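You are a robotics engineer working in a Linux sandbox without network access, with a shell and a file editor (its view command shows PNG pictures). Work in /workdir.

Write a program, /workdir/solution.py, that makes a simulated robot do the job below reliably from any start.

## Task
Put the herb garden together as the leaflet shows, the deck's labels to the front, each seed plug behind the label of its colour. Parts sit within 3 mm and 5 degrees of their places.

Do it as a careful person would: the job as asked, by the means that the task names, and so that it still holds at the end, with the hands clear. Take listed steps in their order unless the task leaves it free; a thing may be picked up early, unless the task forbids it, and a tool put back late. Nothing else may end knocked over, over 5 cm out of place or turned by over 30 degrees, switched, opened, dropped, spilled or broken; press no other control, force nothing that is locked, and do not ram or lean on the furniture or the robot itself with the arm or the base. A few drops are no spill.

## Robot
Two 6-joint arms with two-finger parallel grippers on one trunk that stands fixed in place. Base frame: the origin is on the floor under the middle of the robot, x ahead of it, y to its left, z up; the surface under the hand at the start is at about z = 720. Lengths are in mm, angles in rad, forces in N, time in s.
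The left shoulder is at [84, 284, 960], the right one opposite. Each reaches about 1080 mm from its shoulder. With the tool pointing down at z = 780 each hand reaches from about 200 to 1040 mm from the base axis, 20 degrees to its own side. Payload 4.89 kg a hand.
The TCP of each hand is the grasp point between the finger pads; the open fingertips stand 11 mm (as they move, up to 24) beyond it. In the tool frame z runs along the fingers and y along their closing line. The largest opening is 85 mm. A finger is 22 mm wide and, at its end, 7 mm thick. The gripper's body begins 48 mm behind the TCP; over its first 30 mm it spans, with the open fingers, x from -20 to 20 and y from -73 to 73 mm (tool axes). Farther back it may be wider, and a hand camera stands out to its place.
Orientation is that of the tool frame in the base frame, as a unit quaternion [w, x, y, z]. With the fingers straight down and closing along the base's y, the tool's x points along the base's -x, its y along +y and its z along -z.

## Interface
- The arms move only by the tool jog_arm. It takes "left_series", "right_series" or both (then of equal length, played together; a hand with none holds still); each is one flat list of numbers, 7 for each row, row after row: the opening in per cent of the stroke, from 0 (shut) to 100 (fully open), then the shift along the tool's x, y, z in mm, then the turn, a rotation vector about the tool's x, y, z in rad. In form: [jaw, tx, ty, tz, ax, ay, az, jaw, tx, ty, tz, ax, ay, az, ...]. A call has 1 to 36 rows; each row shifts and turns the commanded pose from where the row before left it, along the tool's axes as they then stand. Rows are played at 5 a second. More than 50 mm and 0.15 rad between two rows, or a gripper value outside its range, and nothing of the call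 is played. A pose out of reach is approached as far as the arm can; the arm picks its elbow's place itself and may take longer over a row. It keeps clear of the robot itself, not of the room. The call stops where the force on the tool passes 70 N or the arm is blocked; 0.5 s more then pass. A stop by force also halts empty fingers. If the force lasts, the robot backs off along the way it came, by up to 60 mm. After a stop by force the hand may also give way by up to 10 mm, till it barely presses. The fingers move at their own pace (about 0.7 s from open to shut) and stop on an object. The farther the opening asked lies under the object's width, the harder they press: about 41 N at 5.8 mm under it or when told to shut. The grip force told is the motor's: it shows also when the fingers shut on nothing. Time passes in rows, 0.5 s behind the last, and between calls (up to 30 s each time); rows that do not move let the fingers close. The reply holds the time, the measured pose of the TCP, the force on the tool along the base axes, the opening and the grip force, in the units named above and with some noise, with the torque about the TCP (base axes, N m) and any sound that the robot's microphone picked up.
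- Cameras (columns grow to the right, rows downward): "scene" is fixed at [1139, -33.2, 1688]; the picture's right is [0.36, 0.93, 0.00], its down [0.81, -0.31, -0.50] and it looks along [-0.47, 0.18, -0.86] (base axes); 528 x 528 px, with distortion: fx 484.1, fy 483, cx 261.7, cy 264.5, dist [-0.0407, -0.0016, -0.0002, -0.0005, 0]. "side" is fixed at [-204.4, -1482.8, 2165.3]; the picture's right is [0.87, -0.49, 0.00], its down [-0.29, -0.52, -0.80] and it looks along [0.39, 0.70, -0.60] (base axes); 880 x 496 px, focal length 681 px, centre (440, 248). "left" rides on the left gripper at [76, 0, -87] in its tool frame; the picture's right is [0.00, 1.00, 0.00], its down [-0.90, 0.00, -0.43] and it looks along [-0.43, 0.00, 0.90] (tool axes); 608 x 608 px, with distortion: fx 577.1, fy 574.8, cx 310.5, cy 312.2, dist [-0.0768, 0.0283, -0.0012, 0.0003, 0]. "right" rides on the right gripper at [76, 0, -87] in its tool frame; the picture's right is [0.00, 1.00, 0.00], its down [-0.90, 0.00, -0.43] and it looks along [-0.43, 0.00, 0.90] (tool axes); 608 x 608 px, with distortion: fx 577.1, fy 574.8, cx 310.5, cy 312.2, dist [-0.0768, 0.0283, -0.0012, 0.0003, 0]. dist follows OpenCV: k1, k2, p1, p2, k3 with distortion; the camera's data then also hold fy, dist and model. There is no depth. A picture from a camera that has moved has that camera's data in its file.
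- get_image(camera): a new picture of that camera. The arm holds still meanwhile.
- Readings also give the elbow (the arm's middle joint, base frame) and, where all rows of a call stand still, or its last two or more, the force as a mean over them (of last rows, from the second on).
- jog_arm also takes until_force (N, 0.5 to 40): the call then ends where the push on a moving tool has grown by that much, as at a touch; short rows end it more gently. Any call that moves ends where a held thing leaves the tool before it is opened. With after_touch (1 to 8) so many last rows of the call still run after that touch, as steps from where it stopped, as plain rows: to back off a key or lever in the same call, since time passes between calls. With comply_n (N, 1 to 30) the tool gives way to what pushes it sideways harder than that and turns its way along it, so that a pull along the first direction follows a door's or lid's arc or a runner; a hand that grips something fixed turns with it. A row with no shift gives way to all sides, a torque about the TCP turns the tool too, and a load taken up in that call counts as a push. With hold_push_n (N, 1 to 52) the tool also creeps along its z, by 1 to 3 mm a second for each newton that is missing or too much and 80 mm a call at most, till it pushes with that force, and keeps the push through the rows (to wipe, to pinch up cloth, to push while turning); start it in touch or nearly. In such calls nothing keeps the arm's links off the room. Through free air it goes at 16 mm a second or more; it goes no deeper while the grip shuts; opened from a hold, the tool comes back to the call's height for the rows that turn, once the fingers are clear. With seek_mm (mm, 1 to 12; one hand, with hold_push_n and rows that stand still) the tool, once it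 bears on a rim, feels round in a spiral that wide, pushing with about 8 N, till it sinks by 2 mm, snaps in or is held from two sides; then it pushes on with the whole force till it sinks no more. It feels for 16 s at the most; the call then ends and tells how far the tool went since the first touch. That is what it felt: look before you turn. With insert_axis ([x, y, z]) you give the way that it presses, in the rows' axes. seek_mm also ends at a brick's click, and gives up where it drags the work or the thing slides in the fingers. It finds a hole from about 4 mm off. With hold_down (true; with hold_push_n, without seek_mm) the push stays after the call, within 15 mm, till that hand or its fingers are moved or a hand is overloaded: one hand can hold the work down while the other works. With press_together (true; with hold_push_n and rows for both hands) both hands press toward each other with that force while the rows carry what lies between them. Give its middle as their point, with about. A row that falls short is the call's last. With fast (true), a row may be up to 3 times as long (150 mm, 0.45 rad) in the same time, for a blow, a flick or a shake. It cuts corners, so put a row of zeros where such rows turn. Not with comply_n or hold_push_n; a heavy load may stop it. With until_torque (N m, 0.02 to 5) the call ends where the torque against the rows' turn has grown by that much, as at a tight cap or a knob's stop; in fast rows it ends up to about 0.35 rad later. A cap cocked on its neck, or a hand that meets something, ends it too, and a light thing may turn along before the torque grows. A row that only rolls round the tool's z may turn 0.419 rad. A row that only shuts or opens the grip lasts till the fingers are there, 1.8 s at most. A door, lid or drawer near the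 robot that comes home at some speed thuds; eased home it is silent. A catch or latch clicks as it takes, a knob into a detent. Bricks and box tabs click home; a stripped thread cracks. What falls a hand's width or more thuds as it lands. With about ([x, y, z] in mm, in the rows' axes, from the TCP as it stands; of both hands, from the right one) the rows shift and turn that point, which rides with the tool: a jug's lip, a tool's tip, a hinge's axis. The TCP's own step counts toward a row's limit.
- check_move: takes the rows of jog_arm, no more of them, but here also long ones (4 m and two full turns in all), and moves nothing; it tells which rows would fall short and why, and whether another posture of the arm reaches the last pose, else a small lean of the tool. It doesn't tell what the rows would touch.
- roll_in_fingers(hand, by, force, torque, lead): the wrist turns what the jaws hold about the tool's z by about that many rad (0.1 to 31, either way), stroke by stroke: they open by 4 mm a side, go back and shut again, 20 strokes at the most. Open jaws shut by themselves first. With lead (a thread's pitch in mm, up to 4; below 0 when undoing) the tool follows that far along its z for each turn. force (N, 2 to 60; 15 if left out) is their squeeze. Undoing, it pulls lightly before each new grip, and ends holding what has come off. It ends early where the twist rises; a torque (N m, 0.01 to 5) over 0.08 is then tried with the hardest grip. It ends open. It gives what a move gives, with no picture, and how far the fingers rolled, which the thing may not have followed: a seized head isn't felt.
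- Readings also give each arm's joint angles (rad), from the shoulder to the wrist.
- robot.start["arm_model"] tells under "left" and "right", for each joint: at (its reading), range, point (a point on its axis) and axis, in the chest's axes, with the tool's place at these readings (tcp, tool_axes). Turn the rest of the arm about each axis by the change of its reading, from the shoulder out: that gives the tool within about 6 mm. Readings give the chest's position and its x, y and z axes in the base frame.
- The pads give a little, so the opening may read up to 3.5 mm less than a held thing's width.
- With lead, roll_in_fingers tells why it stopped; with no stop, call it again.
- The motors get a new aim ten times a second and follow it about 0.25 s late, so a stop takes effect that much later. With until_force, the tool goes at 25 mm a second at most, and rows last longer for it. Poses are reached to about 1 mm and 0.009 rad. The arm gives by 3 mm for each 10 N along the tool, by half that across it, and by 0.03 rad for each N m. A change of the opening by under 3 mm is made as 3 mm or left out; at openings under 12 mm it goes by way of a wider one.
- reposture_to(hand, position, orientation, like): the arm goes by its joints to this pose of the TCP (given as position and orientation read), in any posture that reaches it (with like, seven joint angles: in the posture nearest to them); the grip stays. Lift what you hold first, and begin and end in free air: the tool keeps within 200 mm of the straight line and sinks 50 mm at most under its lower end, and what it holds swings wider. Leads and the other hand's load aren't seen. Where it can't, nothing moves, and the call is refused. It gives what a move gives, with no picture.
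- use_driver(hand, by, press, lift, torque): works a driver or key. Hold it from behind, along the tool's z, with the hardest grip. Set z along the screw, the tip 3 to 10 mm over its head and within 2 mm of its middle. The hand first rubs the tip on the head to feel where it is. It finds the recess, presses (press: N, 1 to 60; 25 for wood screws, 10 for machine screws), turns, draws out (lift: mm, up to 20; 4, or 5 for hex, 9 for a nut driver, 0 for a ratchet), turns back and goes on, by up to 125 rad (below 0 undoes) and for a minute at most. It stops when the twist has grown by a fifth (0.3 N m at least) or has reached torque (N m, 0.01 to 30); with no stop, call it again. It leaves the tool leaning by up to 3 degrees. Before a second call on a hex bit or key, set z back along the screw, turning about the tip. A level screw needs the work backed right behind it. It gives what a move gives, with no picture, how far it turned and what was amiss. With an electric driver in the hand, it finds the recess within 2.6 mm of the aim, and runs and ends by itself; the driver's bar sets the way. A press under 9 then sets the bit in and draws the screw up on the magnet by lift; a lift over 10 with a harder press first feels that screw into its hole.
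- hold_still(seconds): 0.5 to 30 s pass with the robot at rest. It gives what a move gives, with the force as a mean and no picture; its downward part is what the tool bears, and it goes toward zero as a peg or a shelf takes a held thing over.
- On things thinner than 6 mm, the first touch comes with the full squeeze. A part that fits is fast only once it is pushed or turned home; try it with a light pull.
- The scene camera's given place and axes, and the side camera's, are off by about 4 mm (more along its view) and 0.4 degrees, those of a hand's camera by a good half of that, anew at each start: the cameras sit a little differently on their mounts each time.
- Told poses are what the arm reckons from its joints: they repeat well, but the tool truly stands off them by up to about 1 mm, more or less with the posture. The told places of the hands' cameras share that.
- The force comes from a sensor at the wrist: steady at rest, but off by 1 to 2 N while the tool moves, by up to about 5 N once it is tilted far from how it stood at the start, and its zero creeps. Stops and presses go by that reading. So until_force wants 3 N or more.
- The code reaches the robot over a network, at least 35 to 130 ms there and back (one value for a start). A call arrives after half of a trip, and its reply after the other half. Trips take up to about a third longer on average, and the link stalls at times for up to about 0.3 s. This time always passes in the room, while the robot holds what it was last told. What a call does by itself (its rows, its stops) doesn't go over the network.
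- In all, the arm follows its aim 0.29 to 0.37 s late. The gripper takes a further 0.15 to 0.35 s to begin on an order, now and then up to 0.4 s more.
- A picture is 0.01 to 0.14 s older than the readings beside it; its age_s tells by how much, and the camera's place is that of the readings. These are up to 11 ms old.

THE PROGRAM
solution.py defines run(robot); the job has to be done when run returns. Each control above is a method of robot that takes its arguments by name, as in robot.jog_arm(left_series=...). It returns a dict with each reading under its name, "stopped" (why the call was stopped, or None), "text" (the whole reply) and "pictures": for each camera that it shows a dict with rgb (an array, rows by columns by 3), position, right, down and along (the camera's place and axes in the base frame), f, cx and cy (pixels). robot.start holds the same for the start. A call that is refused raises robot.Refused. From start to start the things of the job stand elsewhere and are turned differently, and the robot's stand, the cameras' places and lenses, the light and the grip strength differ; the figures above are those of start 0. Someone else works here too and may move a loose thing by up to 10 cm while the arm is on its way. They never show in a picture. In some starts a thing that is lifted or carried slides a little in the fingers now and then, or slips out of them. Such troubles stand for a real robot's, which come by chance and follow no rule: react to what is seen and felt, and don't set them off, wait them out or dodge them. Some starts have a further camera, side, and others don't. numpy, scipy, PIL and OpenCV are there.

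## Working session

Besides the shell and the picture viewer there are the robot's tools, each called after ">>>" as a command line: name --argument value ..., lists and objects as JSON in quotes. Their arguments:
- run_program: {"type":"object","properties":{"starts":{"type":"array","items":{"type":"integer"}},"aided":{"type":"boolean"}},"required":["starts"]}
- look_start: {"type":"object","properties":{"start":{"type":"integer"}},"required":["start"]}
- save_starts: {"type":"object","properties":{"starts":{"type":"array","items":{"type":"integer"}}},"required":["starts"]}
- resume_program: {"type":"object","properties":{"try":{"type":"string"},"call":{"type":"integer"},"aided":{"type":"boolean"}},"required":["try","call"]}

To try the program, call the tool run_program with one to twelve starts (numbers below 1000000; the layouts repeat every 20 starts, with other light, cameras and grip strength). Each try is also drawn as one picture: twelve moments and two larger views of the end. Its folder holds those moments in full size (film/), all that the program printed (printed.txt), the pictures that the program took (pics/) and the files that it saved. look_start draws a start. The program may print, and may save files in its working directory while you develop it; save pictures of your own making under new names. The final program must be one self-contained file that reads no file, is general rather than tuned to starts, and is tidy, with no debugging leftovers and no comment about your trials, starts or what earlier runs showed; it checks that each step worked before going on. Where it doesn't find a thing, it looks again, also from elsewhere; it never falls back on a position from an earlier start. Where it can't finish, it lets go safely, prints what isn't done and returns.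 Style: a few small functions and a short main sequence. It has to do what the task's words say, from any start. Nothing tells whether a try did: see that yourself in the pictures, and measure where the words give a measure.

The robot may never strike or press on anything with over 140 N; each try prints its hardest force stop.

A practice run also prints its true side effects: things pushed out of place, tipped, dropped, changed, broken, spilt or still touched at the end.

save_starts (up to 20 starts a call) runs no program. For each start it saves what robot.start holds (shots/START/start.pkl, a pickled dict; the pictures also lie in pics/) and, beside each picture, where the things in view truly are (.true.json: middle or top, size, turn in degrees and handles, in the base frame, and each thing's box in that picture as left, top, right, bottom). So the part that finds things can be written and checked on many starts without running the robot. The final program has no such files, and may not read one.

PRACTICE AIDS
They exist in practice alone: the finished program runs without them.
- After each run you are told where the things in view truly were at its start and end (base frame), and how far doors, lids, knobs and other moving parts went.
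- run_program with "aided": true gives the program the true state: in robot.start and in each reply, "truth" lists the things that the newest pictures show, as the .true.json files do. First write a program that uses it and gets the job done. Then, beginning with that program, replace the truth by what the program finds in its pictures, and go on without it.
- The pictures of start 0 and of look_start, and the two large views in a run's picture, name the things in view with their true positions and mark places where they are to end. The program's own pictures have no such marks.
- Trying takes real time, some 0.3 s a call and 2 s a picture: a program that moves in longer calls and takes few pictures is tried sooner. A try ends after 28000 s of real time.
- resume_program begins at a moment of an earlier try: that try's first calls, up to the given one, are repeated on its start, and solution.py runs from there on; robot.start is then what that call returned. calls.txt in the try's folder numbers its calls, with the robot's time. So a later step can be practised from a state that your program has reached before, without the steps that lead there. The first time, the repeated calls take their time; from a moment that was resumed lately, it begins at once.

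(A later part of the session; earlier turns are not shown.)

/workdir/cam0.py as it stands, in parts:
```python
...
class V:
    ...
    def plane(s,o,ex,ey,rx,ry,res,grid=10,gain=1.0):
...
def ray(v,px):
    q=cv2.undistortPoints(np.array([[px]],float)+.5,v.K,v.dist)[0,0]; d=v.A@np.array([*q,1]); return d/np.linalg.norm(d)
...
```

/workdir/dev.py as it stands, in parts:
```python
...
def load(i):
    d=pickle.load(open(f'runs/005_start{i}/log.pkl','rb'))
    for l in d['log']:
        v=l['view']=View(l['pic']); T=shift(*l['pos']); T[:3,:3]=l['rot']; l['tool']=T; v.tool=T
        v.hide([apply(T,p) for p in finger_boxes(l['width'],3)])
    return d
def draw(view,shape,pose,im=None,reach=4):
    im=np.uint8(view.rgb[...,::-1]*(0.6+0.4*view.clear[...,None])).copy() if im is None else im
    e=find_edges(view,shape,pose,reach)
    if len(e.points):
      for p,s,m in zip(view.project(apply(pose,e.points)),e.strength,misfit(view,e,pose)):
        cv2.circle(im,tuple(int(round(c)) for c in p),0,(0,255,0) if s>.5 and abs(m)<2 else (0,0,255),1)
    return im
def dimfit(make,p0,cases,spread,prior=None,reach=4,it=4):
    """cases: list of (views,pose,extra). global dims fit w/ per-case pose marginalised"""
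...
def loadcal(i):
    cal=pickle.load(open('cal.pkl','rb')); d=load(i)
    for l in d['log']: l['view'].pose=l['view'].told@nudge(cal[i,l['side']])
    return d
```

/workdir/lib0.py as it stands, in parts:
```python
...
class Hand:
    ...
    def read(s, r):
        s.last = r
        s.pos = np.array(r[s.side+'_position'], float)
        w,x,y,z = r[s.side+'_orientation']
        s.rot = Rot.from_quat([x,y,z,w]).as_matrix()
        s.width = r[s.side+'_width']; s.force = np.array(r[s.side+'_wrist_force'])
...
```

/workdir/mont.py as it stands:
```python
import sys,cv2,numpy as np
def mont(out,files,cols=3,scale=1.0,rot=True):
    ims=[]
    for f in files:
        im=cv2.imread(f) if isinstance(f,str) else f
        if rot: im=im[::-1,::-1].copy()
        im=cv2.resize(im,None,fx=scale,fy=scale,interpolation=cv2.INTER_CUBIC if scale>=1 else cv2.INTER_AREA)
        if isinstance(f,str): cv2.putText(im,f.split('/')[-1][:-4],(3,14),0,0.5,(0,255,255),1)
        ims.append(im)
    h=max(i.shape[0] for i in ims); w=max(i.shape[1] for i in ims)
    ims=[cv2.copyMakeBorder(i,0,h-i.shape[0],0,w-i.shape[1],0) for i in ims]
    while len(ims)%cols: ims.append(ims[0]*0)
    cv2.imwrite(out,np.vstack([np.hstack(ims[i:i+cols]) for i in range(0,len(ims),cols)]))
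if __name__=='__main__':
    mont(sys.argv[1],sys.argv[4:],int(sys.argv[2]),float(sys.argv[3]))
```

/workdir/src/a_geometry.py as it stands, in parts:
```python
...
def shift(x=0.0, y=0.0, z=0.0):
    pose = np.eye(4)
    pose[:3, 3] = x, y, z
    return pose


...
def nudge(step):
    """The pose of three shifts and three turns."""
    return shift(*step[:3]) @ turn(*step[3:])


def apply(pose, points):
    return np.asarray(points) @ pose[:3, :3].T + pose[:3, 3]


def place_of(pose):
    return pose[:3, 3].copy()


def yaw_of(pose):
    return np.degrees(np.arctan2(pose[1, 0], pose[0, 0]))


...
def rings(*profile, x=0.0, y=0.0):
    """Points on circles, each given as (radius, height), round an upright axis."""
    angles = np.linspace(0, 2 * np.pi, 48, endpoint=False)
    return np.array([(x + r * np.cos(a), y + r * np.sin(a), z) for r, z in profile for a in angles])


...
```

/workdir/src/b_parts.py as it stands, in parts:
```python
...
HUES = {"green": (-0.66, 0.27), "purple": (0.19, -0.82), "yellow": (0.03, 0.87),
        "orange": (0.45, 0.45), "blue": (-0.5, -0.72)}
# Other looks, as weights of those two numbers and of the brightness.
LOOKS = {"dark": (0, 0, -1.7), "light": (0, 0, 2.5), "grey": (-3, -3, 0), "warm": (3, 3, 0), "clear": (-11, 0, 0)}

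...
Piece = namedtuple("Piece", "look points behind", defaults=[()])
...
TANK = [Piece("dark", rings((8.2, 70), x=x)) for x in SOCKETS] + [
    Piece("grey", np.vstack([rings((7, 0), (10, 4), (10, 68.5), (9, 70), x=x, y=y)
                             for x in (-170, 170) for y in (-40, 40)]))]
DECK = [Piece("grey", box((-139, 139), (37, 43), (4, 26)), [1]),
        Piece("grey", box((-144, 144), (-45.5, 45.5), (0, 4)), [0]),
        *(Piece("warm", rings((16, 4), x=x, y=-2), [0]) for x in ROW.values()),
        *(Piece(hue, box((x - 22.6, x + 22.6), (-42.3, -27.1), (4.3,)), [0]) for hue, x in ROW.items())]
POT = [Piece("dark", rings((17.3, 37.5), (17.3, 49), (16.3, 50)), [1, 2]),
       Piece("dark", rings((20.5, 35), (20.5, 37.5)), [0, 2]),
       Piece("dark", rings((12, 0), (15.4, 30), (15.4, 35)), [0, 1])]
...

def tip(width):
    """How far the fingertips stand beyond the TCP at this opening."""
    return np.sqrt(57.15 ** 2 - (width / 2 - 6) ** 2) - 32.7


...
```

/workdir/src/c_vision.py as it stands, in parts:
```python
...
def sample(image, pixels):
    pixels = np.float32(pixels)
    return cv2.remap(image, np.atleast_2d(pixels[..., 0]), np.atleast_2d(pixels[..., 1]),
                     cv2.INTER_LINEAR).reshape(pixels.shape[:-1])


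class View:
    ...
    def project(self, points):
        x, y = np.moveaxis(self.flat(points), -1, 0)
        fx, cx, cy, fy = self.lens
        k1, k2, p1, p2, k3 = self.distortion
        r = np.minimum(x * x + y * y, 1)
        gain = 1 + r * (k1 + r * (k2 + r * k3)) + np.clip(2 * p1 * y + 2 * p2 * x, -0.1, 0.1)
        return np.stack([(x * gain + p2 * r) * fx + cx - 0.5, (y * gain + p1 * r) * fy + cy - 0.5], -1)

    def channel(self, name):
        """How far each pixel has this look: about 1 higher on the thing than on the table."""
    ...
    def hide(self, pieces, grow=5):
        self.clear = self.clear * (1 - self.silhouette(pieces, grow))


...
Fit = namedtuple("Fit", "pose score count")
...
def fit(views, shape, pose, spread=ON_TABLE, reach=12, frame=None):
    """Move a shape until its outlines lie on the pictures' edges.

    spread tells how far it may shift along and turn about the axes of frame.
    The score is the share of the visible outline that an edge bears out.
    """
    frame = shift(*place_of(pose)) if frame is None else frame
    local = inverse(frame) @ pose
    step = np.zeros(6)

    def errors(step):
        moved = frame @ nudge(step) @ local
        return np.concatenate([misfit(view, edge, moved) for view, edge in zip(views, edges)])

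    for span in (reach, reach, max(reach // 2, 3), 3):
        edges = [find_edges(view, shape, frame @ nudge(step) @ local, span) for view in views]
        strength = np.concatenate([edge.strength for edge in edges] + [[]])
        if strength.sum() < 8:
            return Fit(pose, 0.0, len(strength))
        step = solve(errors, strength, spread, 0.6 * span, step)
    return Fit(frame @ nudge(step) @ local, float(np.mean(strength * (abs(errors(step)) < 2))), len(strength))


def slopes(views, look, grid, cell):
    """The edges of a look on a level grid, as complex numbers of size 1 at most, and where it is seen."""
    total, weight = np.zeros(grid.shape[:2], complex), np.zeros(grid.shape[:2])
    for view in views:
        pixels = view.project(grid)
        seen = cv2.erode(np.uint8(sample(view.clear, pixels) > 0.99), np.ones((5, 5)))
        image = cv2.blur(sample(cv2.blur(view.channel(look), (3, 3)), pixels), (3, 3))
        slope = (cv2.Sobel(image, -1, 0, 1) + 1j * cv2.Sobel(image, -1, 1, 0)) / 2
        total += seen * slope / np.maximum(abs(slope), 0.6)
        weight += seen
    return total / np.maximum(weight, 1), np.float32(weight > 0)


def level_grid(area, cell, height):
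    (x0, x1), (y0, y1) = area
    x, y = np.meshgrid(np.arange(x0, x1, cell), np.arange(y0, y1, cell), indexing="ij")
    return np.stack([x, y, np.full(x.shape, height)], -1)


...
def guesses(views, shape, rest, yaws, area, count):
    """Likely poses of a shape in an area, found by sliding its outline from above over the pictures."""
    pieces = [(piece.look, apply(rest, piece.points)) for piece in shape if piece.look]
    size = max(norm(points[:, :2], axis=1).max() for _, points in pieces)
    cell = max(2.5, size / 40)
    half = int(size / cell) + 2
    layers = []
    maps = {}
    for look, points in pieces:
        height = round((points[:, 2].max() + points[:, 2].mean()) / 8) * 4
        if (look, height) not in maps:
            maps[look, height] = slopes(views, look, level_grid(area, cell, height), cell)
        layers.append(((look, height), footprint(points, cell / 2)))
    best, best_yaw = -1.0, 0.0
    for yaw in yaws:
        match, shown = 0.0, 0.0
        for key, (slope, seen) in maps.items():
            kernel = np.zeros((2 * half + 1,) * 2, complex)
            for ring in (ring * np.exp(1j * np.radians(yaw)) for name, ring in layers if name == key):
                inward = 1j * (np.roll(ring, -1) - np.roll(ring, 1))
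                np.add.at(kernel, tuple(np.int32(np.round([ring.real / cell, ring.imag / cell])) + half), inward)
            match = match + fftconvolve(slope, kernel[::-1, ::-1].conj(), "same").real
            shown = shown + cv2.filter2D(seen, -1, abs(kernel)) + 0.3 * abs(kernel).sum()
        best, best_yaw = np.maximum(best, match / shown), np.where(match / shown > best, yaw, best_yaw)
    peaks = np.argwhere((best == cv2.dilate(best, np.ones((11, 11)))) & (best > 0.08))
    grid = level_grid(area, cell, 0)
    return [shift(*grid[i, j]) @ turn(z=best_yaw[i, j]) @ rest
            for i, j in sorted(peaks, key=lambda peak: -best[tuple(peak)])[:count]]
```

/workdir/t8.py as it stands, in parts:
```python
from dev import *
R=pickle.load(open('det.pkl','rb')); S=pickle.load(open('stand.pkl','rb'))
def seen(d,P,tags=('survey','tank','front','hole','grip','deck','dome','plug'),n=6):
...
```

View /workdir/v/a.png

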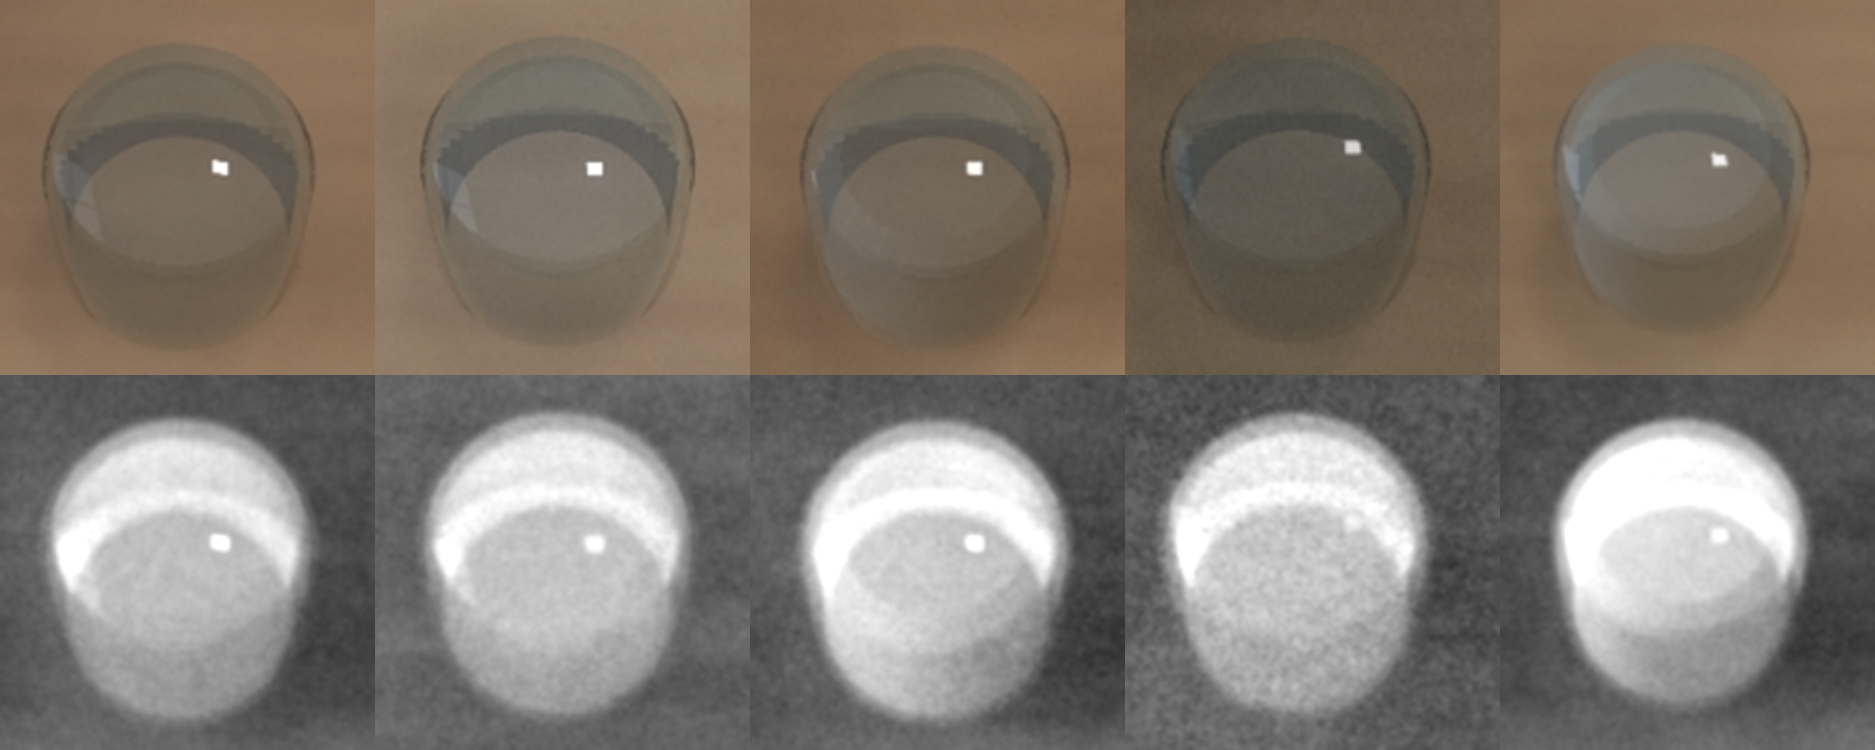

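```bash
cd /workdir && cat > t9.py <<'E'
from dev import *
C=[]
for i in range(0,10):
    d=loadcal(i); l=[l for l in d['log'] if l['tag']=='dome'][0]; t=d['truth'][7]; P=shift(*t['centre'][:2],720)
    vs=[l['view'] for l in d['log'] if l['side']=='right' and sample(l['view'].clear,l['view'].project(place_of(P)+[0,0,20])[None])[0]>.99]
    vs=sorted(vs,key=lambda v:norm(place_of(v.pose)-place_of(P)))[:6]
    C.append(([l['view']]+[v for v in vs if v is not l['view']],P,None))
mk=lambda p,e:[Piece("clear", rings((p[0], 0), (p[1], 8),(p[2], 25), (p[3], 30), (p[4], 33)))]
p,PS=dimfit(mk,[19,20,21,20.5,19],C,(.5,.5,0,0,0,0),it=10)
ims=[]
for (vs,_,_),P in list(zip(C,PS))[:10]:
    v=vs[0]; c=np.int32(v.project(place_of(P)+[0,0,16])); s=np.s_[c[1]-75:c[1]+75,c[0]-75:c[0]+75]
    ims.append(draw(v,mk(p,0),P)[s])
mont('v/a.png',ims,5,2.5)
E
python3 t9.py; python3 mont.py v/b.png 6 0.5 runs/002_start0/pics/0[0-9][0-9]_right.png runs/004_start0/pics/0[45]*.png
```

```text
[19.14 19.76 20.72 19.7  18.41] score 0.51
[19.13 19.61 20.44 19.33 17.9 ] score 0.73
[19.08 19.55 20.25 19.11 17.65] score 0.86
[19.07 19.44 20.13 18.99 17.49] score 0.89
[19.06 19.33 20.06 18.92 17.4 ] score 0.90
[19.06 19.18 20.01 18.88 17.33] score 0.91
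[19.05 18.81 19.98 18.86 17.3 ] score 0.91
[19.02 18.81 19.93 18.86 17.29] score 0.91
[19.01 18.81 19.89 18.86 17.28] score 0.91
[19.   18.81 19.86 18.86 17.27] score 0.91
```

View /workdir/v/a.png

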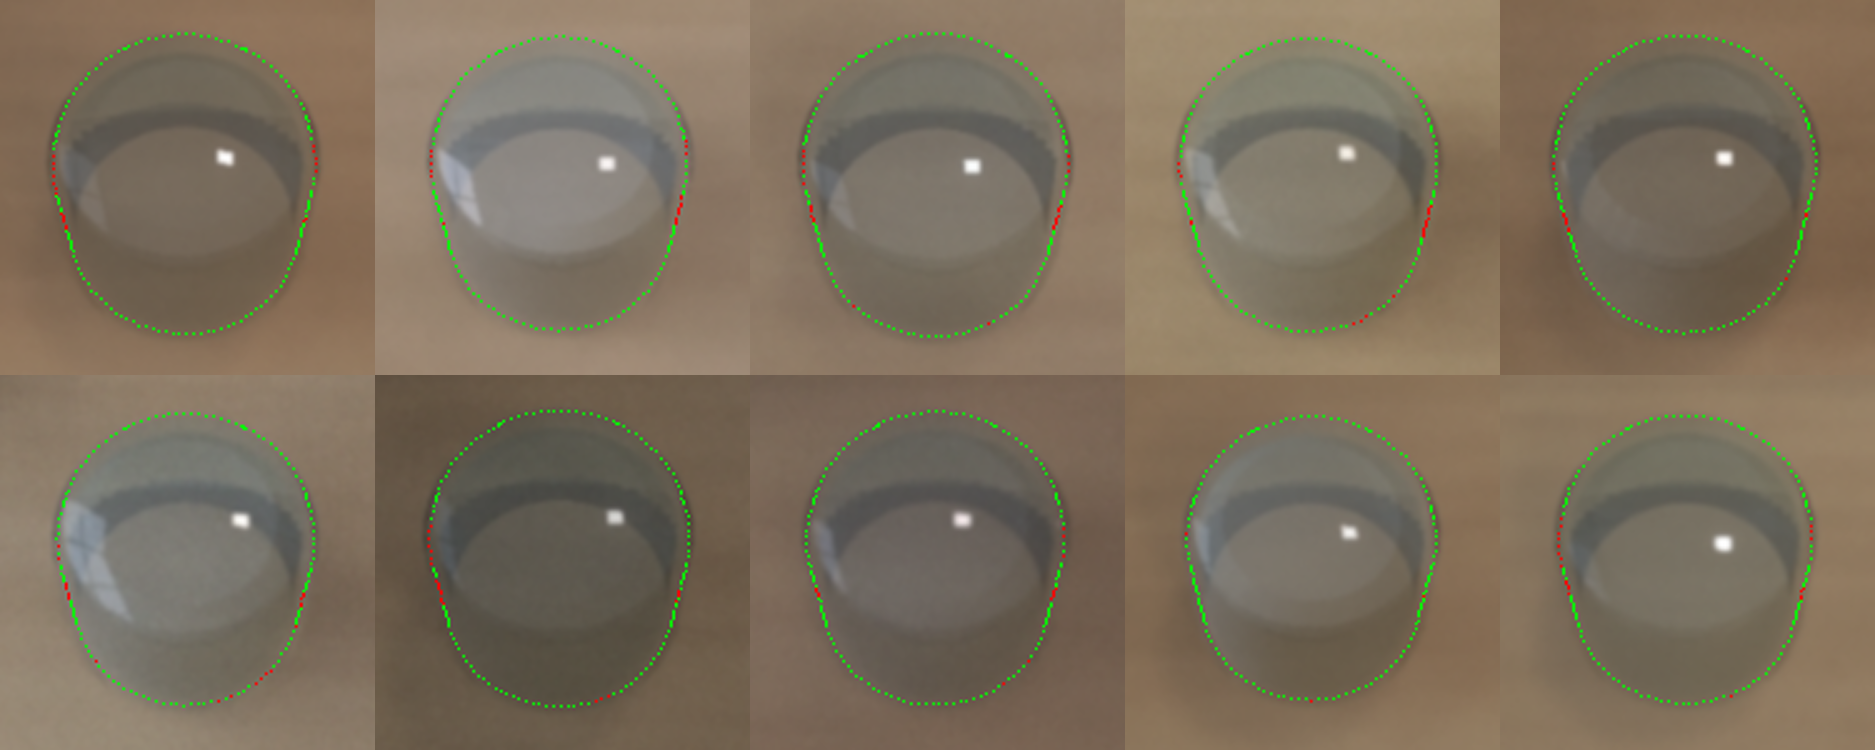

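View /workdir/v/b.png

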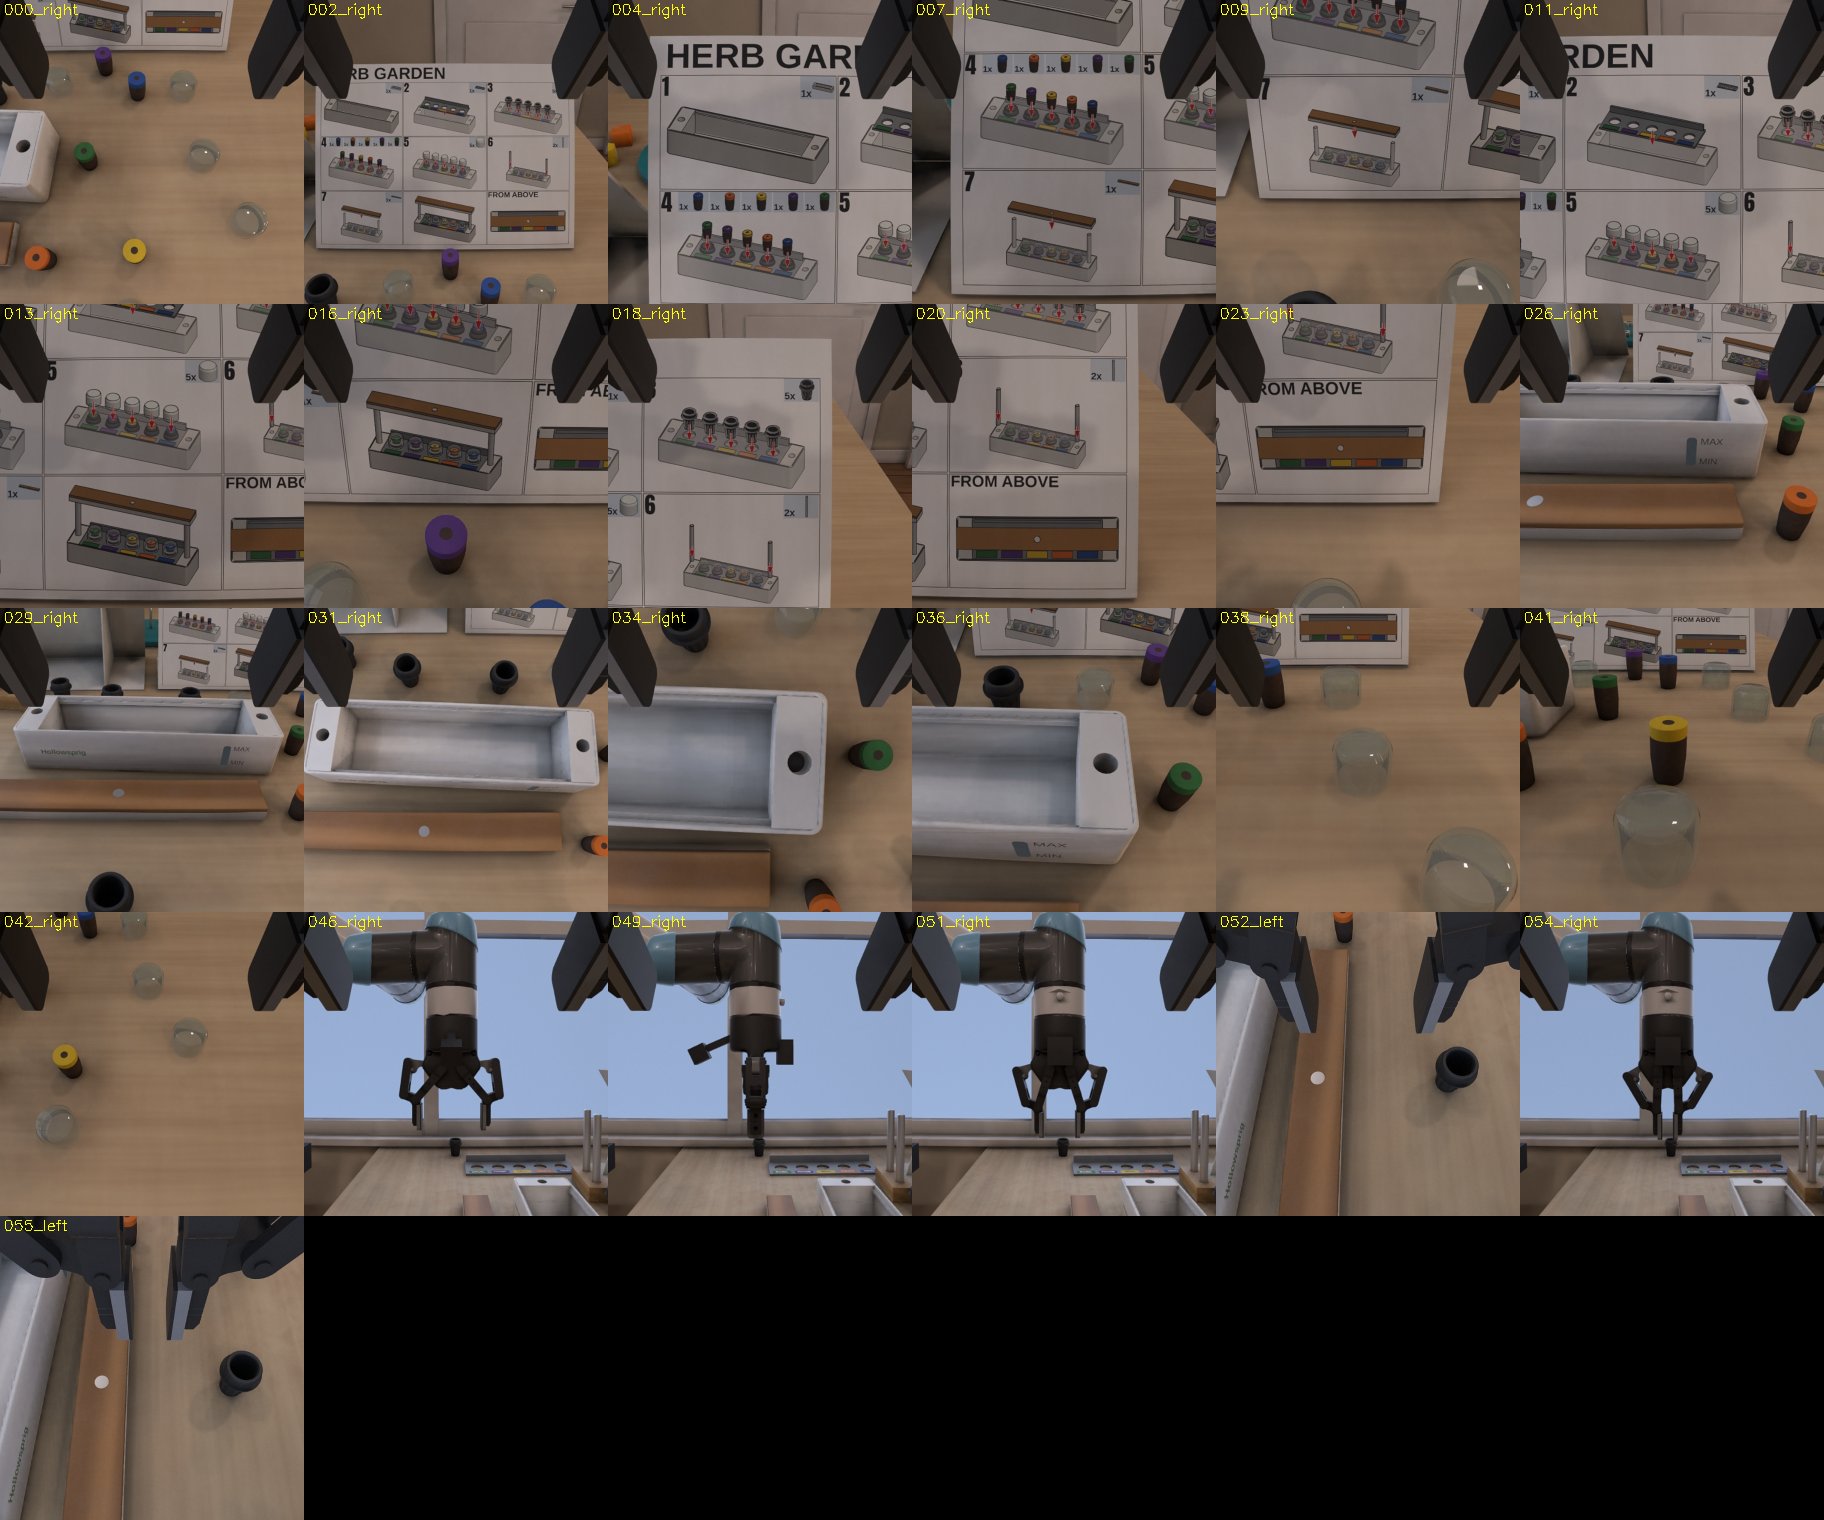

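```bash
cd /workdir && python3 - <<'E'
import re
s=open('src/b_parts.py').read()
a=s.index('POT = ['); b=s.index('def tip(')
s=s[:a]+'''POT = [Piece("dark", rings((17.5, 39), (17.5, 49), (16.5, 50)), [1, 2]),
       Piece("dark", rings((20.3, 36.5), (20.3, 39)), [0, 2]),
       Piece("dark", rings((12.3, 0), (16, 30), (16, 36.5)), [0, 1])]
DOME = [Piece("clear", rings((19, 0), (19.9, 25), (18.9, 30), (17.3, 33)))]
POST = [Piece("grey", rings((6.5, 0), (8, 1.5), (8, 163.5), (6.5, 165)))]
STAND = [Piece("ochre", box((-60, 60), (-25, 25), (0, 32)), [1, 2]),
         *(Piece("grey", rings((8, 32), (8, 165), x=x)) for x in (-30, 30))]
LAMP = [Piece("grey", rings((7.1, 20.3))), Piece("warm", box((-180, 180), (-25, 25), (17, 20))),
        Piece(None, box((-180, 180), (-25, 25), (0, 17)))]


def plug_shape(hue):
    return [Piece(hue, rings((12.4, 35.4), (12.4, 43.6))),
            Piece("dark", rings((10.3, 0), (12.4, 20), (12.4, 35)), [0])]


'''+s[b:]
s=s.replace('"clear": (-11, 0, 0)}','"clear": (-11, 0, 0),\n         "ochre": (1, 5, 0)}')
open('src/b_parts.py','w').write(s)
s=open('src/c_vision.py').read()
s=s.replace('''    return Fit(frame @ nudge(step) @ local, float(np.mean(strength * (abs(errors(step)) < 2))), len(strength))''','''    piece = np.concatenate([edge.piece for edge in edges])
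    score = np.average(strength * (abs(errors(step)) < 2), weights=1 / (np.bincount(piece)[piece] + 20))
    return Fit(frame @ nudge(step) @ local, score, len(strength))''')
s=s.replace('''            kernel = np.zeros((2 * half + 1,) * 2, complex)''','''            kernel = np.zeros((2 * half + 1,) * 2, np.complex64)''')
s=s.replace("return total / np.maximum(weight, 1), np.float32(weight > 0)","return np.complex64(total / np.maximum(weight, 1)), np.float32(weight > 0)")
s+='''

def border(views, area, height, axis):
    """Where the wood of the table first gives way to something grey, going along an axis."""
    slope, seen = slopes(views, "grey", level_grid(area, 3, height), 3)
    share = (slope.real, slope.imag)[axis].sum(1 - axis) / (seen.sum(1 - axis) + 20)
    return share
'''
open('src/c_vision.py','w').write(s)
E
cat > t6.py <<'E'
from dev import *
AREA=((200,1000),(-680,780)); UP=shift(z=720)
K={'tank':(TANK,range(0,180,5),3,1),'deck':(DECK,range(0,360,6),3,1),'lamp':(LAMP,range(0,180,5),4,1),'stand':(STAND,range(0,180,10),4,1),'pot':(POT,[0],8,5),**{h:(plug_shape(h),[0],3,1) for h in HUES},'dome':(DOME,[0],10,5)}
R={}
for i in range(10):
    d=loadcal(i); vs=[l['view'] for l in d['log'] if l['tag']=='survey']; s=f'{i}'
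    for k,(sh,yaws,n,m) in K.items():
        t=time.time(); G=guesses(vs,sh,UP,yaws,AREA,n); t1=time.time()
        F=sorted([fit(vs,sh,g,(30,30,0,0,0,20*(len(yaws)>1))) for g in G],key=lambda f:-f.score); R[i,k]=F
        s+=f' {k[:3]} '+','.join('%d'%(f.score*100) for f in F[:m+1])
        for f in F[:m]:
            for v in vs: v.hide([apply(f.pose,p.points) for p in sh],3)
        if i==0: s+=f'({t1-t:.1f}+{time.time()-t1:.1f}s)'
    print(s,flush=True)
    x,y,_=place_of(R[i,'tank'][0].pose)
    for area,h,ax in ((((x,1100),(y-300,y+300)),720,0),(((330,x+50),(450,900)),757,1)):
        sh=border(vs,area,h,ax); pk=[j for j in range(1,len(sh)-1) if sh[j]>0.12 and sh[j]>=sh[j-1] and sh[j]>sh[j+1]]
        print('    ',[(round(area[ax][0]+3*j),round(float(sh[j]),2)) for j in pk],end='')
    print(' stand',place_of(R[i,'stand'][0].pose)[:2],'maxx',max(t['centre'][0] for t in d['truth']))
pickle.dump({k:[tuple(f) for f in F] for k,F in R.items()},open('det.pkl','wb'))
E
python3 t6.py
```

```text
0 tan 98,23(0.6+0.2s) dec 99,45(3.6+0.7s) lam 88,48(0.4+0.3s) sta 32,25(0.8+0.3s) pot 99,98,97,97,80,27(0.3+0.7s) gre 96,52(0.2+0.2s) pur 98,26(0.2+0.2s) yel 81,26(0.2+0.2s) ora 73,39(0.2+0.2s) blu 99,24(0.2+0.2s) dom 100,100,98,96,90,58(0.2+0.4s)
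     [(884, 0.85)]     [(750, 0.29)] stand [828.6  438.43] maxx 839.0
1 tan 97,76 dec 98,45 lam 99,48 sta 60,54 pot 100,98,98,97,92,28 gre 99,22 pur 88,26 yel 79,22 ora 72,35 blu 98,29 dom 100,97,96,96,94,24
     [(835, 0.78)]     [(711, 0.86), (717, 0.86)] stand [774.54 397.15] maxx 766.0
2 tan 95,82 dec 99,19 lam 85,34 sta 61,16 pot 99,96,95,90,89,39 gre 84,26 pur 83,26 yel 26,25 ora 79,33 blu 76,33 dom 100,100,100,100,100,31
     [(706, 0.52), (739, 0.46), (1021, 0.25)]     [(567, 0.78), (621, 0.49), (633, 0.78), (684, 0.78)] stand [668.86 200.77] maxx 618.0
3 tan 95,41 dec 99,42 lam 97,36 sta 68,12 pot 99,97,94,94,85,32 gre 93,0 pur 98,0 yel 80,0 ora 38,33 blu 87,25 dom 100,100,98,93,90,47
     [(891, 0.69)]     [(570, 0.88), (621, 0.52), (636, 0.77), (681, 0.53)] stand [797.62 255.57] maxx 842.0
4 tan 96,59 dec 98,41 lam 99,63 sta 69,51 pot 97,93,85,83,82,36 gre 96,25 pur 91,25 yel 83,25 ora 79,32 blu 85,27 dom 100,100,100,99,96,35
     [(865, 0.17), (883, 0.83)]     [(615, 0.88), (672, 0.61), (690, 0.76), (735, 0.67)] stand [934.26 685.12] maxx 836.0
5 tan 81,53 dec 97,66 lam 84,50 sta 20,20 pot 90,78,76,64,62,30 gre 97,16 pur 97,27 yel 78,25 ora 81,27 blu 93,26 dom 93,91,90,77,54,36
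     [(766, 0.37), (781, 0.44), (1066, 0.15), (1087, 0.14)]     [(669, 0.83), (744, 0.16)] stand [451.79 737.46] maxx 718.0
6 tan 89,41 dec 98,46 lam 83,35 sta 66,30 pot 98,98,96,95,94,34 gre 94,29 pur 100,28 yel 80,28 ora 82,38 blu 96,23 dom 100,100,99,96,88,43
     [(800, 0.13), (815, 0.29), (830, 0.43)]     [(615, 0.85), (669, 0.51), (690, 0.7), (735, 0.56)] stand [916.38 683.82] maxx 745.0
7 tan 83,47 dec 98,26 lam 94,52 sta 9,9 pot 94,93,84,84,80,36 gre 94,22 pur 90,17 yel 75,23 ora 82,27 blu 95,25 dom 100,100,97,95,94,43
     [(785, 0.71), (1082, 0.21)]     [(666, 0.82), (720, 0.46), (744, 0.6)] stand [757.69 729.92] maxx 692.0
8 tan 93,7 dec 98,39 lam 94,28 sta 23,20 pot 99,97,91,91,86,30 gre 98,26 pur 97,36 yel 68,24 ora 66,40 blu 98,25 dom 100,100,100,99,95,32
     [(832, 0.86), (1033, 0.16)]     [(567, 0.87), (621, 0.45), (636, 0.75), (681, 0.69)] stand [ 954.72 -510.2 ] maxx 797.0
9 tan 96,87 dec 98,39 lam 95,40 sta 52,20 pot 99,99,99,98,94,38 gre 98,51 pur 99,48 yel 75,22 ora 83,32 blu 96,29 dom 100,100,100,99,98,50
     [(931, 0.84)]     [(567, 0.88), (621, 0.45), (636, 0.75), (684, 0.58)] stand [872.32 245.67] maxx 885.0
```

```bash
cd /workdir && cat > t7.py <<'E'
from dev import *
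R=pickle.load(open('det.pkl','rb'))
B=[(884,750),(835,711),(706,567),(891,570),(883,615),(781,669),(815,615),(785,666),(832,567),(931,567)]
ims=[[],[],[],[]]; UP=shift(z=720);S={}
ST=[STAND[0]._replace(look='warm'),*[p._replace(look=None) for p in STAND[1:]]]
for i in range(10):
    d=loadcal(i)
    vs=[l['view'] for l in d['log'] if l['tag'] in('survey',)]
    for k,sh in(('tank',TANK),('deck',DECK),('lamp',LAMP)):
        P=R[i,k][0][0]
        for v in vs: v.hide([apply(P,p.points) for p in sh])
    F=sorted([fit(vs,ST,g) for g in guesses(vs,ST,UP,range(0,180,10),((280,B[i][0]+20),(50,B[i][1])),4)],key=lambda f:-f.score); P=F[0][0]
    S[i]=P
    print(i,place_of(P),round(yaw_of(P)),np.array([f.score for f in F]),'tank',place_of(R[i,'tank'][0][0]))
    ls=[l for l in d['log'] if l['side']=='left' and l['tag'] in('survey',)]
    best=max(ls,key=lambda l:-norm(l['view'].project(place_of(P)+[0,0,60])-[304,250]))
    v=best['view']; c=np.int32(v.project(place_of(P)+[0,0,60]))
    cut=lambda im:cv2.copyMakeBorder(im,300,300,300,300,0)[c[1]+300-95:c[1]+300+95,c[0]+300-95:c[0]+300+95]
    ims[0].append(cut(np.uint8(v.rgb[...,::-1])))
    for j,n in enumerate(('warm','ochre','light')):
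        a=cut(v.channel(n)); ims[j+1].append(cv2.cvtColor(np.uint8(np.clip(120+100*(a-np.median(a)),0,255)),8))
mont('v/a.png',sum(ims,[]),10,1); pickle.dump(S,open('stand.pkl','wb'))
E
python3 t7.py
```

```text
0 [830.24 453.46 720.  ] 84 [0.94 0.94 0.53 0.23] tank [677.07 181.84 720.  ]
1 [774.66 396.56 720.  ] 91 [0.97 0.39 0.17 0.16] tank [649.24 156.52 720.  ]
2 [669.51 200.45 720.  ] 86 [0.91 0.41 0.37 0.16] tank [490.26 -28.4  720.  ]
3 [798.12 254.69 720.  ] 75 [0.9  0.42 0.38 0.14] tank [705.04 -24.68 720.  ]
4 [827.79 262.83 720.  ] 84 [0.95 0.95 0.44 0.22] tank [703.5   31.37 720.  ]
5 [699.22 339.33 720.  ] 62 [0.97 0.35 0.25 0.23] tank [574.19  90.44 720.  ]
6 [763.04 179.22 720.  ] 99 [0.93 0.29 0.22 0.2 ] tank [617.48  21.37 720.  ]
7 [733.35 374.09 720.  ] 100 [0.98 0.39 0.3  0.26] tank [545.18  63.64 720.  ]
8 [785.28 219.35 720.  ] 88 [0.95 0.95 0.41 0.25] tank [672.93 -35.78 720.  ]
9 [872.48 245.03 720.  ] 93 [0.97 0.47 0.44 0.42] tank [747.92  17.25 720.  ]
```

View /workdir/v/a.png

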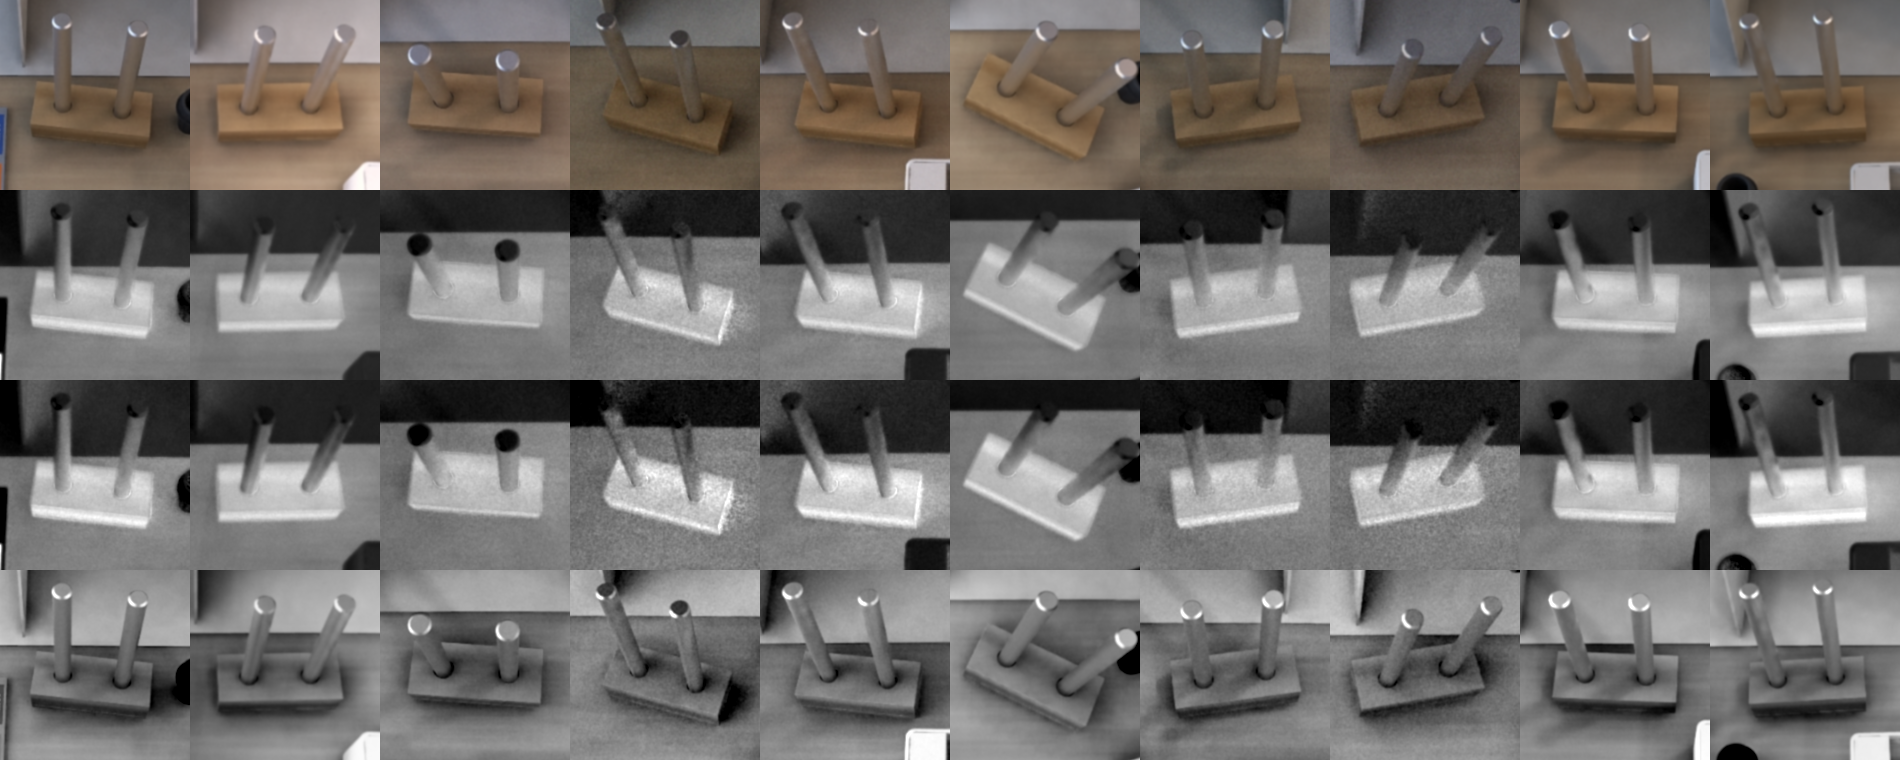

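```bash
cd /workdir && python3 - <<'E'
s=open('src/b_parts.py').read()
s=s.replace('"clear": (-11, 0, 0),\n         "ochre": (1, 5, 0)}','"clear": (-11, 0, 0)}').replace('Piece("ochre"','Piece("warm"').replace('Piece("grey", rings((8, 32)','Piece(None, rings((8, 32)')
open('src/b_parts.py','w').write(s)
E
cat > t7.py <<'E'
from dev import *
ims=[]
for i,h in((2,'yellow'),(3,'orange'),(8,'yellow')):
    d=loadcal(i); t=[t for t in d['truth'] if h in t['name']][0]; P=shift(*t['centre'][:2],720)
    vs=[l['view'] for l in d['log'] if l['tag'] in('survey',)]
    print(t['centre'],fit(vs,plug_shape(h),P)[1:],[place_of(g) for g in guesses(vs,plug_shape(h),shift(z=720),[0],((200,1000),(-680,300)),4)])
    for v in vs:
        c=np.int32(v.project(place_of(P)+[0,0,22]))
        if c.min()<0 or c.max()>600: continue
        cut=lambda im:cv2.copyMakeBorder(im,300,300,300,300,0)[c[1]+300-40:c[1]+300+40,c[0]+300-40:c[0]+300+40]
        ims.append(np.vstack([cut(draw(v,plug_shape(h),P)),cv2.cvtColor(np.uint8(np.clip(200*cut(v.channel(h)),0,255)),8)]))
mont('v/a.png',ims,9,2.6)
E
python3 t7.py
```

```text
[484.0, -343.0, 742.0] (np.float64(0.6340192631579368), 133) [array([617.5, -50. , 720. ]), array([382.5, 277.5, 720. ]), array([565., 250., 720.]), array([475., 205., 720.])]
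[505.0, -156.0, 742.0] (np.float64(0.7864628667713578), 266) [array([ 920., -340.,  720.]), array([ 920. , -437.5,  720. ]), array([ 917.5, -405. ,  720. ]), array([ 507.5, -150. ,  720. ])]
[464.0, -265.0, 742.0] (np.float64(0.6867098215058092), 141) [array([800., -15., 720.]), array([555. , 192.5, 720. ]), array([437.5, 252.5, 720. ]), array([635., 230., 720.])]
```

View /workdir/v/a.png

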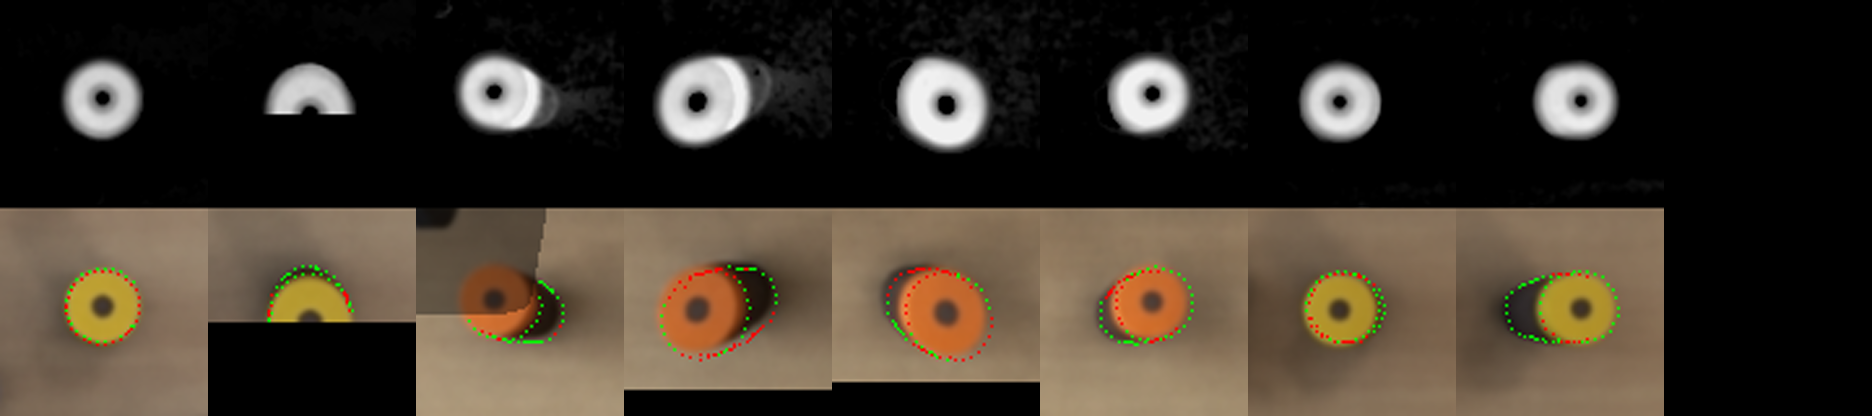

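```bash
cd /workdir && cat > t7.py <<'E'
from cam0 import *; from mont import mont
s=V('runs/002_start0/pics/000_scene.png'); d=V('runs/002_start0/pics/000_side.png')
def hit(px,ax,val):
    r=ray(s,px); return s.pos+r*(val-s.pos[ax])/r[ax]
for b,t in(((358,457),(352,316)),((105,445),(75,522))):
    B=hit(b,2,720); print(B,hit(t,1,B[1]),[hit(t,2,z).round() for z in (980,1020)])
mont('v/a.png',[d.plane([0,y,0],[1,0,0],[0,0,1],(760,1160),(690,1090),0.7,40) for y in (-275,190)],2,1,False)
E
python3 t7.py
```

```text
[1072.08667583  188.46463077  720.        ] [ 921.25098009  188.46463077 1057.05986488] [array([895., 216., 980.]), array([ 908.,  201., 1020.])]
[ 880.0226295  -254.40323349  720.        ] [1031.38898077 -254.40323349  976.00955793] [array([1032., -253.,  980.]), array([1038., -241., 1020.])]
```

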